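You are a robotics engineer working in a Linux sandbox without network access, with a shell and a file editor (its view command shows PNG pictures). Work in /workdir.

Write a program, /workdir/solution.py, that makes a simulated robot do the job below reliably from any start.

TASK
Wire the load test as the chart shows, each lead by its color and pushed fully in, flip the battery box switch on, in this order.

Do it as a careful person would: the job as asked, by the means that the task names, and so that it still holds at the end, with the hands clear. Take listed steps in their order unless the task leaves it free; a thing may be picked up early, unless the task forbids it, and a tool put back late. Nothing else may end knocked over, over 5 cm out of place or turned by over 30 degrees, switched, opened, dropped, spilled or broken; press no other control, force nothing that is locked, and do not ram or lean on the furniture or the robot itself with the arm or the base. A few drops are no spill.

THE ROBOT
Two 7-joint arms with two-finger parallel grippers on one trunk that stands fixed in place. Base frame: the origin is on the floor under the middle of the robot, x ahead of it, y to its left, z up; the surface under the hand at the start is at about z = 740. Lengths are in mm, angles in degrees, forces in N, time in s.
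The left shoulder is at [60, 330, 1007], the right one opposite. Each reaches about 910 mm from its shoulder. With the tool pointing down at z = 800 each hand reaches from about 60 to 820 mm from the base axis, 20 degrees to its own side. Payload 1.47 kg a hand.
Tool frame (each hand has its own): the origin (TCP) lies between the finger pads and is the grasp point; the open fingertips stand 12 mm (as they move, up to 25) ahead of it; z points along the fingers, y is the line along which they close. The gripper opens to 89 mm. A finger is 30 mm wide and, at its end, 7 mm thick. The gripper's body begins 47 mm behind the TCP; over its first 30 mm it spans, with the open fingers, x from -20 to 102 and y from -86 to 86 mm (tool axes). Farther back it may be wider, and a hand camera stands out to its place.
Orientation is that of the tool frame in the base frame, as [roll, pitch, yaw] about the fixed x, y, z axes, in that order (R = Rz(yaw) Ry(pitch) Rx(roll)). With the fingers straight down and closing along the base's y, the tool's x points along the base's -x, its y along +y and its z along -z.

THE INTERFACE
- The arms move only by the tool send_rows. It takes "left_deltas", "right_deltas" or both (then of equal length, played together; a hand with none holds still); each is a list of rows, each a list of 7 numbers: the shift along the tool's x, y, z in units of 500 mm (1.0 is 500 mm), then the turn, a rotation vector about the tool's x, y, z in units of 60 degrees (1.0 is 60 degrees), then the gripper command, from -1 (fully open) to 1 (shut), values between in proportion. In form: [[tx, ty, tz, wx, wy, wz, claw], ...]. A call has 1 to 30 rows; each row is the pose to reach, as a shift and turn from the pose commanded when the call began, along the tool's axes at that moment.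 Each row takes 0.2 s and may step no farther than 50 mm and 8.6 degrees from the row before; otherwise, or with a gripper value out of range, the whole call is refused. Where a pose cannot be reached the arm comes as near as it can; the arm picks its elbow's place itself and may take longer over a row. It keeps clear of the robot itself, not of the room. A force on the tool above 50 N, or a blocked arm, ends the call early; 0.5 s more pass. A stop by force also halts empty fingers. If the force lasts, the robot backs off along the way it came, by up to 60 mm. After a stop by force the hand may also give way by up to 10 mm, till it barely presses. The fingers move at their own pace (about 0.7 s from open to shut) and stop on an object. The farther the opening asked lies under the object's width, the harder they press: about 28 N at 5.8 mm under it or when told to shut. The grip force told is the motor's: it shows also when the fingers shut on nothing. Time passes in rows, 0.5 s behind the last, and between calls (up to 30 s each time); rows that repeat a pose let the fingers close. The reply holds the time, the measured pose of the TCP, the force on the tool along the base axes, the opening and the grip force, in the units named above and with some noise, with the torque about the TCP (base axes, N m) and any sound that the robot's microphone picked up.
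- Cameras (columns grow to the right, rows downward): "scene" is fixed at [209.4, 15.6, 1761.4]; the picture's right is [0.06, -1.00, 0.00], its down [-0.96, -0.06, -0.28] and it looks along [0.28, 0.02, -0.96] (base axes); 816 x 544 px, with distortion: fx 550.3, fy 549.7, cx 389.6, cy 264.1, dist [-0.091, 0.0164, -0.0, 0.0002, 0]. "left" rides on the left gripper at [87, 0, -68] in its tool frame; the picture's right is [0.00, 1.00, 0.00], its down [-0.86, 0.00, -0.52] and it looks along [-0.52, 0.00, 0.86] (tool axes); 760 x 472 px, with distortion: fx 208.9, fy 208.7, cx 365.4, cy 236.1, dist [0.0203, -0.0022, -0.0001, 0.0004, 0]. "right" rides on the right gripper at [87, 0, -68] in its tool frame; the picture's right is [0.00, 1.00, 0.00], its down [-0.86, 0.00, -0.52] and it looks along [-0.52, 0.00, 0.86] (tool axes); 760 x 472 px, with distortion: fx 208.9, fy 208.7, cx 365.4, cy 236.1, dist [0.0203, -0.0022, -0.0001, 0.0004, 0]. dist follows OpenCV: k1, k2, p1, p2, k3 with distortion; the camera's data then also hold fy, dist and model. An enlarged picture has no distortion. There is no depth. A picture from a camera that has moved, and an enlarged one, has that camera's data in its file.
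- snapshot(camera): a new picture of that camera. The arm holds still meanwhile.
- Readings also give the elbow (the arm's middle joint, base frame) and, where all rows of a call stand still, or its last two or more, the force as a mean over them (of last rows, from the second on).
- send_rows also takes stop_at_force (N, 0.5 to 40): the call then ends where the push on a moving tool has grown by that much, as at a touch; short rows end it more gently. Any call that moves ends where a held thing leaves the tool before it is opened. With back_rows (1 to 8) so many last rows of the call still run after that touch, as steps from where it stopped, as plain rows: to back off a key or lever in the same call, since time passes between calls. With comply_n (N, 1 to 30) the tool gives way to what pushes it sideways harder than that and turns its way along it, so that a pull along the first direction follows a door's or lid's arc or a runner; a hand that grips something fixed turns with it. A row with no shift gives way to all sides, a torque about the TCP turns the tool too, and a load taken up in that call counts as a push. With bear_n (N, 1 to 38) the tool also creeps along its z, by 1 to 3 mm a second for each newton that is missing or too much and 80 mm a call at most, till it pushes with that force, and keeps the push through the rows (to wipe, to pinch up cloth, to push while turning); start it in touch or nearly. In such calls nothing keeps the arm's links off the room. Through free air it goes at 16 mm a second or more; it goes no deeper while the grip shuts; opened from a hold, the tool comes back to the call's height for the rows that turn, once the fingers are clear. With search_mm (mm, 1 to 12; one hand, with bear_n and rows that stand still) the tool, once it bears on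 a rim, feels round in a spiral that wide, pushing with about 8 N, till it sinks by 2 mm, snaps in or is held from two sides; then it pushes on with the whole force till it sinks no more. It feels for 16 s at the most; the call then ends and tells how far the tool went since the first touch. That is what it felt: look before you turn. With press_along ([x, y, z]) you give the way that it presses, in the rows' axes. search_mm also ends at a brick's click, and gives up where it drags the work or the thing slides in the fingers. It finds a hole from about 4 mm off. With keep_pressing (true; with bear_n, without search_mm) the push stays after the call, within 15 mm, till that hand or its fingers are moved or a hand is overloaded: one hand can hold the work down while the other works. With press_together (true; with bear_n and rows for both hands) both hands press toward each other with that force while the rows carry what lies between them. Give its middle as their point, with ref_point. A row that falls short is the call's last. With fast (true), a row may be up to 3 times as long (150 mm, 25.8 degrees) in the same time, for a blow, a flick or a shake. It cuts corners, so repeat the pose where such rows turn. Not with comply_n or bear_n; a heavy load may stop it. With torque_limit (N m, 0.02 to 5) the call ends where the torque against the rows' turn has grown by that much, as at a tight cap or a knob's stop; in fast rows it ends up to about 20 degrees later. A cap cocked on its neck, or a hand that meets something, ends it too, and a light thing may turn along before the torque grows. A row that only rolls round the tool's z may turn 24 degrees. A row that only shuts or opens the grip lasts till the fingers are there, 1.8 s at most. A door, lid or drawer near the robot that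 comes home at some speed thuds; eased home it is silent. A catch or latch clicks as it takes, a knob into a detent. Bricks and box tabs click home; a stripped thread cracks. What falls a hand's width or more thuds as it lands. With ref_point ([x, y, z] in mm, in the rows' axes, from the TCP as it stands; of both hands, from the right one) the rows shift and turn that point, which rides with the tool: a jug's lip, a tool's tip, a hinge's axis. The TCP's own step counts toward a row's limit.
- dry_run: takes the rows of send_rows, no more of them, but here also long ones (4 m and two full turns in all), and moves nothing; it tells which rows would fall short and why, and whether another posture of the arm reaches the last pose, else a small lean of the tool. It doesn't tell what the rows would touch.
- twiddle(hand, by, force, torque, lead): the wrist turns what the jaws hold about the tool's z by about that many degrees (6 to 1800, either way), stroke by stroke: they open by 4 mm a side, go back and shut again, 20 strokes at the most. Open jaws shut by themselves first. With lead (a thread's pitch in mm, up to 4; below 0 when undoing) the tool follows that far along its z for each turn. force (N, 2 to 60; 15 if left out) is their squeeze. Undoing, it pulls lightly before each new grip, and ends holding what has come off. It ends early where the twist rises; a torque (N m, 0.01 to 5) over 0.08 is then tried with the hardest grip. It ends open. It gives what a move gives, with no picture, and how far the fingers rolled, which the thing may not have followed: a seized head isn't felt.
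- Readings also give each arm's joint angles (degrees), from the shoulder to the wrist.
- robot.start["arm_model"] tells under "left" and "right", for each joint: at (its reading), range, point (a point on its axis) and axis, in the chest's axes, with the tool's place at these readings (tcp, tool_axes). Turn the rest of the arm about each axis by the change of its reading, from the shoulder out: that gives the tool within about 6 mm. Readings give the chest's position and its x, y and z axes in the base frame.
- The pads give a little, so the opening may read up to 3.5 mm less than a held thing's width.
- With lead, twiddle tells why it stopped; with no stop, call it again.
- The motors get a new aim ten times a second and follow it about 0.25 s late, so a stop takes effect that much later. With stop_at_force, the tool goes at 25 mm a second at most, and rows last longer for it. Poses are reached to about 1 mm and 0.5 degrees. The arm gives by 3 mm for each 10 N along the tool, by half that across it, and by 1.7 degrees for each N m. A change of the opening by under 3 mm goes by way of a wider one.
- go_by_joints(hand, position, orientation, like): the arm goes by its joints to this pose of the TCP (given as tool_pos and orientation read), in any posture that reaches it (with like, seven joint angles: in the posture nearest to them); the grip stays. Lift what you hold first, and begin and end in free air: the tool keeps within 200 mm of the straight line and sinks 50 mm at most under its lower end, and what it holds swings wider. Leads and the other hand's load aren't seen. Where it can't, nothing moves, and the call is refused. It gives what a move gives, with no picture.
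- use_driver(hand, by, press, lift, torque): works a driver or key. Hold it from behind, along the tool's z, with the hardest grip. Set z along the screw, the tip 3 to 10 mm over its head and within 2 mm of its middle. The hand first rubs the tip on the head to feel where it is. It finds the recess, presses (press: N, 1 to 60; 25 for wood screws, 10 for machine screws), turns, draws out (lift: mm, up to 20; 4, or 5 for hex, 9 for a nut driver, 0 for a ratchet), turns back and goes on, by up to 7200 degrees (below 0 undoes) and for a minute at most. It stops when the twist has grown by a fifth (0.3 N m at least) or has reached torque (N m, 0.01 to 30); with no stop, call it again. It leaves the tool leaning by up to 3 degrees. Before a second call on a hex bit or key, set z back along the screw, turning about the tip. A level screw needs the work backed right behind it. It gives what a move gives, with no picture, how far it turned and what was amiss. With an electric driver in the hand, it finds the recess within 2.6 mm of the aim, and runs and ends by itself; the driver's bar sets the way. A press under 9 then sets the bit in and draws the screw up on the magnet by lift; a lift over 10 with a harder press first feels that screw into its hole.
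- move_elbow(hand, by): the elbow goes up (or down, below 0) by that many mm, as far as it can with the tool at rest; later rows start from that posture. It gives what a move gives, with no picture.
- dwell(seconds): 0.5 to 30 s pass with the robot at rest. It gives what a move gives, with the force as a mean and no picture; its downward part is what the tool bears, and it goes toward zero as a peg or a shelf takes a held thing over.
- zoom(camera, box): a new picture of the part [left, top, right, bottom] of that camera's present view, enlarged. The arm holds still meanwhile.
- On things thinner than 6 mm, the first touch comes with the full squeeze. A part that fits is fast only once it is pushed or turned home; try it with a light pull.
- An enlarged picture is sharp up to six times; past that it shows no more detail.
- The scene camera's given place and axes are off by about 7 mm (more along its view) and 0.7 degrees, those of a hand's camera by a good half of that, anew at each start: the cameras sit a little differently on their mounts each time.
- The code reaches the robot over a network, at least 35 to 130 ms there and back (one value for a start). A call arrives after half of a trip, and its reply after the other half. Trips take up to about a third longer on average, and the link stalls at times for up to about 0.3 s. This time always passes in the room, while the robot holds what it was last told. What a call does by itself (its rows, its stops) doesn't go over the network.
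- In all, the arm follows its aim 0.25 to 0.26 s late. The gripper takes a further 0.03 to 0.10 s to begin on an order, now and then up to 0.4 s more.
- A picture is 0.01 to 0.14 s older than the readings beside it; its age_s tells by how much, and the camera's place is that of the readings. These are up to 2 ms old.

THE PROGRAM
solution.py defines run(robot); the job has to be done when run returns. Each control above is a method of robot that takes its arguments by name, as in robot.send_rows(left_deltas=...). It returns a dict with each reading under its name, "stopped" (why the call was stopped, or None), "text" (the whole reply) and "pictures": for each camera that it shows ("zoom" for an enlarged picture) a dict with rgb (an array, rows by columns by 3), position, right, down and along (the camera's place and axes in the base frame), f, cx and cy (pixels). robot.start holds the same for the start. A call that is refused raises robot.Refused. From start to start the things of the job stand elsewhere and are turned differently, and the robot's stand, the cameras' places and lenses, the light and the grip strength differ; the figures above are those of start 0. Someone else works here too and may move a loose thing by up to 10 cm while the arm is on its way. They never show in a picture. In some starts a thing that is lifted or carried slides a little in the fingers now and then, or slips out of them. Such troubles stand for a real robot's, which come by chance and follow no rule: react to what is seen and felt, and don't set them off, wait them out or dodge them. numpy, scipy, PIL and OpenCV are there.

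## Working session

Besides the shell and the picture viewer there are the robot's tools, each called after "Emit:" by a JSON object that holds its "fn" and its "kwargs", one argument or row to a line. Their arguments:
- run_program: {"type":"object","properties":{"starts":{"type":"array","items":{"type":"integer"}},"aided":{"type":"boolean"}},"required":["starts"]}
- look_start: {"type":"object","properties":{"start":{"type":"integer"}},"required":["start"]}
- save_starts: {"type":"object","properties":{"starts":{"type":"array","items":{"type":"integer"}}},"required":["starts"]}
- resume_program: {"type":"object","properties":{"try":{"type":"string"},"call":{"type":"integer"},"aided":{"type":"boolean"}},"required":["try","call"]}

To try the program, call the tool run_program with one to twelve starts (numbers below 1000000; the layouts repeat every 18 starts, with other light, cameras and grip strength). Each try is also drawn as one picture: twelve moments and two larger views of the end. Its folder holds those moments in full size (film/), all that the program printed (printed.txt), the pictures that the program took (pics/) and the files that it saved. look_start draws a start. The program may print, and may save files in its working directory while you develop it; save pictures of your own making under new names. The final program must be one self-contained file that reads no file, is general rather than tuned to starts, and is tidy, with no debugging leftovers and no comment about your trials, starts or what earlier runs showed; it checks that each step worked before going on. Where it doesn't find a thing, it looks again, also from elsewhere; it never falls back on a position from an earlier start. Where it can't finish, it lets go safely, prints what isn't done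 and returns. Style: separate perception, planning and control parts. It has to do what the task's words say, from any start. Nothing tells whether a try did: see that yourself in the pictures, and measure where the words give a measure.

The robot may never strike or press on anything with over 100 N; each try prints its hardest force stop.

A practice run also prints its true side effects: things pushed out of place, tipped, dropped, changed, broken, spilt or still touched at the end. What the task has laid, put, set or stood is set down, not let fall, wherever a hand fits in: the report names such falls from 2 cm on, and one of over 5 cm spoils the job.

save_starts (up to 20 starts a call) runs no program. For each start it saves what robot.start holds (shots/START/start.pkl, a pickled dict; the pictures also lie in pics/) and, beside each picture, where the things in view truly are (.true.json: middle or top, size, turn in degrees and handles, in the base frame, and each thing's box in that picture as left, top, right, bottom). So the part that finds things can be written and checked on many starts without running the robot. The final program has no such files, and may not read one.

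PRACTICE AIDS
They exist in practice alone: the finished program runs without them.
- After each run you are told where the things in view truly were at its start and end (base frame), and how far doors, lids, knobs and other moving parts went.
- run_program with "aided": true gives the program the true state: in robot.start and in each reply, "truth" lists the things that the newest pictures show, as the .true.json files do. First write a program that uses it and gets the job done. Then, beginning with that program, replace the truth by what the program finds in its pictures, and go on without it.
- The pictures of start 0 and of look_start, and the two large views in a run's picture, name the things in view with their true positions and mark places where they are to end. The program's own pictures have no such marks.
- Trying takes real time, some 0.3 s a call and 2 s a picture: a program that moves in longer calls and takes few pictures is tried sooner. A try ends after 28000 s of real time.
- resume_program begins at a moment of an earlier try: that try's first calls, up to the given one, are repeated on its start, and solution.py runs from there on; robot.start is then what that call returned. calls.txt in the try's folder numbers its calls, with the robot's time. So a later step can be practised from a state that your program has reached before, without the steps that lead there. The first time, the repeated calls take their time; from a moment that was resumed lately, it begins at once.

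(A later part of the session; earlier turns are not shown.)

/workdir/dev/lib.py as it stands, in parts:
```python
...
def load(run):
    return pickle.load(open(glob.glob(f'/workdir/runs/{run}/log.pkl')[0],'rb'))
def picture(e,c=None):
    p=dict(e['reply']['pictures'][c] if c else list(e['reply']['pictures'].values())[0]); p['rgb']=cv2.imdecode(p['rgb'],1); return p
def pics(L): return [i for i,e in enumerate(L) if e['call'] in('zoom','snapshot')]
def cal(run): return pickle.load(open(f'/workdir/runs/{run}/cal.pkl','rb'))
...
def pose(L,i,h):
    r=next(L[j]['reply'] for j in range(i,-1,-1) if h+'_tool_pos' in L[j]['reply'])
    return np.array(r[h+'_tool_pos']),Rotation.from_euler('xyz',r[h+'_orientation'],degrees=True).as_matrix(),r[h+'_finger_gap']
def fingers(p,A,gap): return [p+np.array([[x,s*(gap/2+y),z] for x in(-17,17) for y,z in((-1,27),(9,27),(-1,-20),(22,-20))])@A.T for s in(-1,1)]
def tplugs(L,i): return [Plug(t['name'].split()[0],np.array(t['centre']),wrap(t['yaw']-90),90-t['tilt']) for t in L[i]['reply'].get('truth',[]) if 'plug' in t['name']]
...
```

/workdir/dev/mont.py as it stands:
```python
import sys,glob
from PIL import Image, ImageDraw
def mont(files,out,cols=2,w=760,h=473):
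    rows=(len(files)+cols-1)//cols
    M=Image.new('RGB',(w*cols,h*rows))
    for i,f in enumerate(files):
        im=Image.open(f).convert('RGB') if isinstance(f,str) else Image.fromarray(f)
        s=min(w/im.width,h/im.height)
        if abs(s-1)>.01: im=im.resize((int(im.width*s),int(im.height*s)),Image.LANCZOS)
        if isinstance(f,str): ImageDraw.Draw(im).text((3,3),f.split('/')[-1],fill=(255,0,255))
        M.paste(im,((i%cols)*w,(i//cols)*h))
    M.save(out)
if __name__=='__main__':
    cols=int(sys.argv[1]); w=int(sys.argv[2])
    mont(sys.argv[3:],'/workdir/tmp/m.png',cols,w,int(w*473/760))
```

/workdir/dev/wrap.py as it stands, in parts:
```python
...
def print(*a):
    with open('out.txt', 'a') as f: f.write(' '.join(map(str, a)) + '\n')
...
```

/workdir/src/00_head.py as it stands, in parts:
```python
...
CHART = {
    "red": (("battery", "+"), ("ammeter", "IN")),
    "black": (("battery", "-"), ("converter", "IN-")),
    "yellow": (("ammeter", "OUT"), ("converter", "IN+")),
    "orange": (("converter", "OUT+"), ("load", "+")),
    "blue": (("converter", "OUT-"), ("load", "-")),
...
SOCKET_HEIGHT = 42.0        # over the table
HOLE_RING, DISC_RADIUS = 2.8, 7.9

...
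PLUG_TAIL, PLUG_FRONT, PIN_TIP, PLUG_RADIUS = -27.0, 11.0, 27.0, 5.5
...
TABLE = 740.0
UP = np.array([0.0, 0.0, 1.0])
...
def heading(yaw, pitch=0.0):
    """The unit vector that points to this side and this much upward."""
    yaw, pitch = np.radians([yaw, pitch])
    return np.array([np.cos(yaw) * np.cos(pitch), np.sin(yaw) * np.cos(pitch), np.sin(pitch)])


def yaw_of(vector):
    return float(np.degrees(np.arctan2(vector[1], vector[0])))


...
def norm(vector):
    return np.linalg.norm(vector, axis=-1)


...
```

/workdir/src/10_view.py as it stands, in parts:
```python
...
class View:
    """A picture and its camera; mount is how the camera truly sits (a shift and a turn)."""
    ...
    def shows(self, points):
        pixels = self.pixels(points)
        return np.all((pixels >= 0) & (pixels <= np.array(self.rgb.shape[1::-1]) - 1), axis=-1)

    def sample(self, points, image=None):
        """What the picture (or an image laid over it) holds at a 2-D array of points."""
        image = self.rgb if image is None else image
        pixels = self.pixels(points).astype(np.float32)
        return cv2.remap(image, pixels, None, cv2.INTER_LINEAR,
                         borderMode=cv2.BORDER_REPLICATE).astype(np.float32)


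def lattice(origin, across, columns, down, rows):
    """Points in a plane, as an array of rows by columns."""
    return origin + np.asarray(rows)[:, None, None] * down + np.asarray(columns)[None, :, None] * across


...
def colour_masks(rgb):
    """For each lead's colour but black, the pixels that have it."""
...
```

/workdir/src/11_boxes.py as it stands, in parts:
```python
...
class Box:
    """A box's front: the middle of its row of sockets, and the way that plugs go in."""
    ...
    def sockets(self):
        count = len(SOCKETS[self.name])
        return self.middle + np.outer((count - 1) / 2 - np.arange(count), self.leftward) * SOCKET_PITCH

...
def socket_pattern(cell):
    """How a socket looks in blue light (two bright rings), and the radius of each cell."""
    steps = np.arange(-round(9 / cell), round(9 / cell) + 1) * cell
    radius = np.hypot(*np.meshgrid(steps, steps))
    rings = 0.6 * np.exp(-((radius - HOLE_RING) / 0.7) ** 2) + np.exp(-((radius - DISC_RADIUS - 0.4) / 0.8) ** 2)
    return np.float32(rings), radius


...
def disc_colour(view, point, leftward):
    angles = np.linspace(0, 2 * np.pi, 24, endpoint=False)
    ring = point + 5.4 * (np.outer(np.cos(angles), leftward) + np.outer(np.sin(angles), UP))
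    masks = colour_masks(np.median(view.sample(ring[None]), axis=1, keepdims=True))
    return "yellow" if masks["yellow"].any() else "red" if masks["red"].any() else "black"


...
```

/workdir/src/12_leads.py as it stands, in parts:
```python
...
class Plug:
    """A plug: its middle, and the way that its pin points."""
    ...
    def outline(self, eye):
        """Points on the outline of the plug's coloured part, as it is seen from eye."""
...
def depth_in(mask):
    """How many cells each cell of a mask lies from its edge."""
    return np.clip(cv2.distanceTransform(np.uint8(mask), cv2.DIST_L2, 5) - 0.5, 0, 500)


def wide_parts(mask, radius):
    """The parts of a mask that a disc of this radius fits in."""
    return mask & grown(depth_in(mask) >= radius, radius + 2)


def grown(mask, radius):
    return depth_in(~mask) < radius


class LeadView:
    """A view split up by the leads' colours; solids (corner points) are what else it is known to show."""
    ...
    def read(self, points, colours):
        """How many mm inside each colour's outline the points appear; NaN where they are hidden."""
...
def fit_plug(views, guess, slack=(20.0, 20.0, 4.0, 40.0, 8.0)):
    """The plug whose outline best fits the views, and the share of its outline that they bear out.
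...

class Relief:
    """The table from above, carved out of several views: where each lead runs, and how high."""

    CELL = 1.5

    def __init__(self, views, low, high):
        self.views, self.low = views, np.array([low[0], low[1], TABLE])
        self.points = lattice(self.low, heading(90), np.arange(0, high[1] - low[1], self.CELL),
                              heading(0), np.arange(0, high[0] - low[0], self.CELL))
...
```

```bash
cd /workdir && python3 - <<'E'
p='/workdir/src/12_leads.py'; s=open(p).read()
a=s.index("class Relief:")
s=s[:a]+'''def held_plug(view, plug):
    """A plug between the fingers, moved along and across itself to where its front rim shows."""
    rgb = np.float32(view.rgb)
    image = -np.log(rgb.max(axis=-1) + 15) if plug.colour == "black" else np.float32(colour_masks(rgb)[plug.colour])
    image = cv2.GaussianBlur(image, (0, 0), 1.5)
    shifts = lattice(np.zeros(3), heading(plug.yaw + 90), np.arange(-3, 3.1, 0.15), plug.axis, np.arange(-14, 14, 0.2))
    rim, match = plug.outline(view.place)[-8:], 0.0
    for point in rim:
        outward = (point - plug.at(PLUG_FRONT)) / PLUG_RADIUS
        for step, weight in ((-2.0, 0.3), (-0.3, 0.7), (0.3, -0.7), (1.0, -0.3)):
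            match = match + weight * view.sample(point + step * outward + shifts, image) / len(rim)
    if match.max() < 0.25:
        return None
    return Plug(plug.colour, plug.centre + shifts.reshape(-1, 3)[match.argmax()], plug.yaw, plug.pitch)


class Relief:
    """The table from above, carved out of several views: where each lead runs, and how high."""

    CELL = 1.5

    def __init__(self, views, low, high):
        self.views, self.low = views, np.array([low[0], low[1], TABLE])
        self.points = lattice(self.low, heading(90), np.arange(0, high[1] - low[1], self.CELL),
                              heading(0), np.arange(0, high[0] - low[0], self.CELL))
        girth = np.full((len(CHART), *self.points.shape[:2]), -9.0, np.float32)
        height = np.zeros_like(girth)
        for level in np.arange(2.0, 64.0, 3.5):
            inside = np.array([view.read(self.points + UP * level, CHART) for view in views])
            count = np.isfinite(inside).sum(axis=0)
            votes = np.nansum(np.clip(np.minimum(inside, 2.5 * inside), -9, 6), axis=0)
            here = np.where(count >= 2, votes / np.maximum(count, 1) - 0.004 * level, -9)
            height[here > girth] = level
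            girth = np.float32(np.maximum(girth, here))
        self.girth, self.height = dict(zip(CHART, girth)), dict(zip(CHART, height))
        bare = np.any([view.view.shows(self.points) & (view.view.sample(self.points, view.bare) > 0.5)
                       for view in views], axis=0)
        labels, _ = ndimage.label(wide_parts(~wide_parts(~bare, 13 / self.CELL), 25 / self.CELL))
        table = labels == np.bincount(labels[labels > 0], minlength=2).argmax()
        self.room = depth_in(table) * self.CELL
        self.edge = self.low[0] + np.median(table.argmax(axis=0)) * self.CELL
        self.clutter = ~table & (self.points[..., 0] > self.edge + 30)

    def at(self, image, points):
        """What one of the maps holds under these points."""
        cells = np.rint((np.asarray(points)[..., :2] - self.low[:2]) / self.CELL).astype(int)
        cells = np.clip(cells, 0, np.array(image.shape) - 1)
        return image[cells[..., 0], cells[..., 1]]

    def cloud(self, colour):
        """Points that cover a lead; specks are left out."""
        mask = (self.girth[colour] > 0.2) & (self.room > 2)
        labels, count = ndimage.label(grown(mask, 1.0))
        strength = ndimage.sum_labels(self.girth[colour] * mask, labels, range(count + 1))
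        return (self.points + self.height[colour][..., None] * UP)[mask & (strength[labels] > 60)]

    def plugs(self, colour, count, seated):
        """Up to count loose plugs of a colour; seated are the plugs that are in their sockets."""
        girth = cv2.GaussianBlur(self.girth[colour].clip(0, None), (0, 0), 1.0) * (self.room > 6)
        peaks = np.argwhere((girth == ndimage.maximum_filter(girth, 9)) & (girth > 2.4))
        taken = [plug for plug in seated if plug.colour == colour]

        def apart(place, slack):
            return all(norm(place - other.at(np.arange(-35.0, 8.0))).min() > slack for other in taken)

        places = [self.points[cell] + UP * max(self.height[colour][cell], PLUG_RADIUS)
                  for cell in sorted(map(tuple, peaks), key=lambda peak: -girth[peak])]
        fits = []
        for place in [place for place in places if apart(place, 16)][:6]:
            rods = [Plug(colour, place + heading(yaw) * shift, yaw)
                    for yaw in range(0, 180, 6) for shift in range(-12, 13, 3)]
            rod = max(rods, key=lambda rod: self.at(girth, rod.at(np.arange(-15.0, 16.0))).sum())
            fits += [fit_plug(self.views, Plug(colour, rod.centre + 5 * heading(yaw), yaw))
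                     for yaw in (rod.yaw, rod.yaw - 180)]
        found = []
        for plug, borne_out in sorted(fits, key=lambda fit: -fit[1]):
            if borne_out > 0.62 and apart(plug.at(-5.0), 8) and self.at(self.room, plug.at(-5.0)) > 6:
                plug.q = borne_out
                found.append(plug)
                taken.append(plug)
        return found[:count]

    def trace(self, plug, length, step=4.0):
        """Places along the cable behind a plug, each with the way toward the plug."""
        girth, turns = self.girth[plug.colour].clip(-3, 2), np.arange(-24, 25, 3)
        place, yaw, track = plug.at(PLUG_TAIL), plug.yaw, []
        for _ in range(int(length / step)):
            ways = np.array([heading(yaw + turn) for turn in turns])
            merit = self.at(girth, place - ways[:, None] * np.arange(2.0, 14.0)[:, None]).mean(axis=1)
            if merit.max() < -0.5:
                break
            yaw += turns[np.argmax(merit - 0.0015 * turns ** 2)]
            place = place - heading(yaw) * step
            place[2] += np.clip(TABLE + self.at(self.height[plug.colour], place) - place[2], -1.5, 1.5)
            track.append((place, yaw))
        return track


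'''
open(p,'w').write(s)

p='/workdir/src/11_boxes.py'; s=open(p).read()
s=s.replace('''    masks = colour_masks(np.median(view.sample(ring[None]), axis=1, keepdims=True))
    return "yellow" if masks["yellow"].any() else "red" if masks["red"].any() else "black"
''','''    masks = colour_masks(view.sample(ring[None]))
    return next((colour for colour in ("yellow", "red") if masks[colour].mean() > 0.8), "black")
''')
s+='''def find_socket(view, point, leftward, margin=6.0):
    """The hole near a point, by the ring printed round it, in the plane of the front; or None."""
    cell = 0.15
    rings, radius = socket_pattern(cell)
    steps = np.arange(-margin - 9, margin + 9, cell)
    blue = view.sample(lattice(point, leftward, steps, UP, steps))[..., 2]
    match = cv2.matchTemplate(blue, rings, cv2.TM_CCOEFF_NORMED, mask=np.float32(radius < 4.6))
    match = np.nan_to_num(match, posinf=0, neginf=0)
    row, column = np.array(np.unravel_index(match.argmax(), match.shape)) + len(rings) // 2
    return point + steps[column] * leftward + steps[row] * UP if match.max() > 0.45 else None


def find_switch(view, battery):
    """The middle of the rocker, the dark patch on the battery box's top; or None."""
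    cell = 0.4
    points = lattice(battery.middle + UP * (SWITCH_HEIGHT - SOCKET_HEIGHT), battery.leftward,
                     np.arange(-40, 40, cell), battery.inward, np.arange(4, 60, cell))
    brightness = view.sample(points).max(axis=-1)
    dark = ndimage.binary_fill_holes(brightness < 0.55 * np.median(brightness))
    labels, count = ndimage.label(wide_parts(dark, 4 / cell))
    patches = [points[labels == label] for label in range(1, count + 1)]
    patches = [patch for patch in patches if 200 < len(patch) * cell ** 2 < 900]
    return patches[0].mean(axis=0) if len(patches) == 1 else None


'''
open(p,'w').write(s)
p='/workdir/src/00_head.py'; s=open(p).read()
s=s.replace("HOLE_RING,","SWITCH_HEIGHT = 87.0\nHOLE_RING,",1)
open(p,'w').write(s)
E
cat > tmp/b.py <<'E'
exec(open('/workdir/dev/lib.py').read())
ims=[]
for run in ('007_start13','007_start18','007_start16'):
    L=load(run); mounts,bx=cal(run); boxes={n:Box(n,*b) for n,b in bx.items()}
    P=[i for i in pics(L) if L[i]['call']=='zoom' and L[i]['kw']['box']!=[148,0,582,270]]
    VV=lambda i:View(picture(L[i]),mounts[L[i]['kw']['camera']])
    for line in open(f'/workdir/runs/{run}/out.txt'):
        if not line.startswith('=='): continue
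        a=int(line.split()[1]); c=line.split()[2]; I=[i for i in P if a<=i<a+24]
        if len(I)<6: continue
        h=L[I[0]]['kw']['camera']; p,A,g=pose(L,I[3],h)
        if g<9: continue
        tp=min(tplugs(L,I[0]),key=lambda t:norm(t.centre-p)); tp.centre[2]=745.5
        f,q=fit_plug([LeadView(VV(I[0]),fingers(*pose(L,I[0],h)))],Plug(c,tp.centre+[1,1,0],tp.yaw+2),(20,20,.3,40,1))
        tg=min(tplugs(L,I[3]),key=lambda t:norm(t.centre-p)); tg.centre[2]=745.5; tg.pitch=0
        hp=held_plug(VV(I[3]),tg); p2,A2,_=pose(L,I[4],h)
        M=lambda d,y:np.array([d@heading(y),d@heading(y+90),d[2]])
        e=Plug(c,p2+A2@A.T@(hp.centre-p),yaw_of(-A2[:,0])); hp2=held_plug(VV(I[4]),e)
        b=min(boxes.values(),key=lambda b:norm(b.sockets-e.centre).min()); s=b.sockets[norm(b.sockets-e.centre).argmin()]
        fs=find_socket(VV(I[4]),s,b.leftward); t2=min(tplugs(L,I[4]),key=lambda t:norm(t.centre-e.centre))
        print(c[:3],h[0],f'q{q:.2f}',M(f.centre-tp.centre,tp.yaw)[:2],round(f.yaw-tp.yaw,1),'held',M(hp.centre-tg.centre,tg.yaw)[:2],A.T@(hp.centre-p),'pre',M(hp2.centre-e.centre,e.yaw)[:2] if hp2 else None,'true',M(t2.centre-e.centre,e.yaw),'sock',M(fs-s,b.yaw)[1:] if fs is not None else None)
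E
python3 tmp/b.py
```

```text
red l q1.00 [ 0.08 -0.29] -0.4 held [0.2  0.75] [-8.8   0.33 24.14] pre [ 0.2  -0.15] true [-0.98 -0.1  -0.22] sock [ 0.   -0.15]
red l q1.00 [0.42 0.15] -0.4 held [0.8 0.9] [-7.64  0.8  23.98] pre [-0.2  -0.45] true [-0.45 -0.38  0.06] sock [0.3 0.3]
yel l q1.00 [0.61 0.54] -0.7 held [1.4 0.9] [-9.74  0.76 25.21] pre [0.4 0. ] true [-1.4  -0.72  0.23] sock [0.3  0.45]
yel l q1.00 [-0.38  0.18] -0.3 held [-0.  -0.3] [-7.85 -0.15 27.  ] pre [-0.   0.6] true [ 0.36 -0.02  0.06] sock [-0.3  0.6]
bla l q0.89 [-0.25 -0.29] -0.5 held [ 1. -0.] [-7.17 -0.26 23.87] pre [-0.6   0.45] true [-0.68 -0.11  0.55] sock [0.3 0. ]
blu r q1.00 [-0.96  0.91] 0.0 held [-1.   0.3] [-7.64  0.83 23.89] pre [ 1.2 -0.3] true [ 1.87 -0.89 -0.22] sock [-0.15  0.  ]
blu l q1.00 [0.48 0.02] -0.2 held [-0.6 -0.3] [-8.71 -0.33 24.25] pre [0.6 0.3] true [ 0.9  -0.24  0.36] sock [-0.3   0.75]
ora r q1.00 [-0.21  0.58] -0.3 held [-0.2   0.15] [-7.07  0.71 23.71] pre [-0.4 -0.3] true [ 1.09 -0.85 -0.38] sock [-1.05  0.6 ]
ora r q0.93 [-1.61  0.73] 0.2 held [-0.2   0.45] [-7.49  0.37 23.67] pre [-7.4 -2.1] true [ 1.31 -0.37 -0.14] sock [0.15 0.  ]
yel l q1.00 [ 0.39 -1.48] -0.2 held [ 0.4  -1.05] [-10.49  -0.87  24.5 ] pre [ 0.8  -0.15] true [-0.2   1.05  0.6 ] sock [-1.65 -0.45]
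yel l q1.00 [-0.16 -0.57] -0.3 held [-0.4  -0.75] [-9.35 -0.6  24.13] pre [ 0.8 -0.3] true [0.57 1.13 0.43] sock [ 0.15 -0.3 ]
bla l q0.81 [ 0.24 -0.68] -0.2 held [ 1.  -0.9] [-7.12 -0.9  23.84] pre [-1.2  -0.45] true [0.07 0.62 0.32] sock [-0.15 -0.3 ]
bla r q0.97 [0.15 0.89] -0.6 held [0.6 0.6] [-9.82  0.76 23.98] pre [-0.  -0.6] true [-0.64 -0.66  0.53] sock [-0.3  0.3]
red l q1.00 [ 1.08 -0.77] -0.7 held [ 0.6 -1.2] [-9.8  -0.91 24.4 ] pre [-0.6 -0. ] true [-0.12  1.28 -0.46] sock [-2.1   0.15]
ora r q1.00 [ 0.76 -0.21] -0.2 held [1.  0.9] [-10.49   0.75  24.52] pre [ 0.6 -0.3] true [-1.2  -0.62  0.33] sock [0.3 0.3]
ora r q1.00 [0.85 0.32] 0.5 held [1.8  0.75] [-9.89  0.67 24.38] pre [ 0.6 -0.6] true [-0.84 -1.16 -0.21] sock [-0.15  0.15]
bla r q0.83 [ 0.54 -1.14] -0.0 held [ 0.4  -1.05] [-8.15 -0.8  24.45] pre [-0.2   0.15] true [0.04 0.66 0.74] sock [0.6 0. ]
bla l q1.00 [-0.36  0.27] 0.1 held [-0.    0.45] [-7.21  0.04 23.95] pre [-0.   0.3] true [-0.17 -0.22  0.52] sock [0.45 0.  ]
red r q1.00 [ 0.09 -0.59] -0.6 held [ 0.2  -1.05] [-8.44 -1.14 24.05] pre [0.4  0.15] true [-0.04  1.33  0.21] sock [-1.2   0.45]
red l q0.65 [ 7.6  -0.69] -1.3 held [-8.   0.6] [ 0.58  1.86 24.84] pre [-13.8   1.8] true [ 7.41 -1.78  0.2 ] sock None
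```

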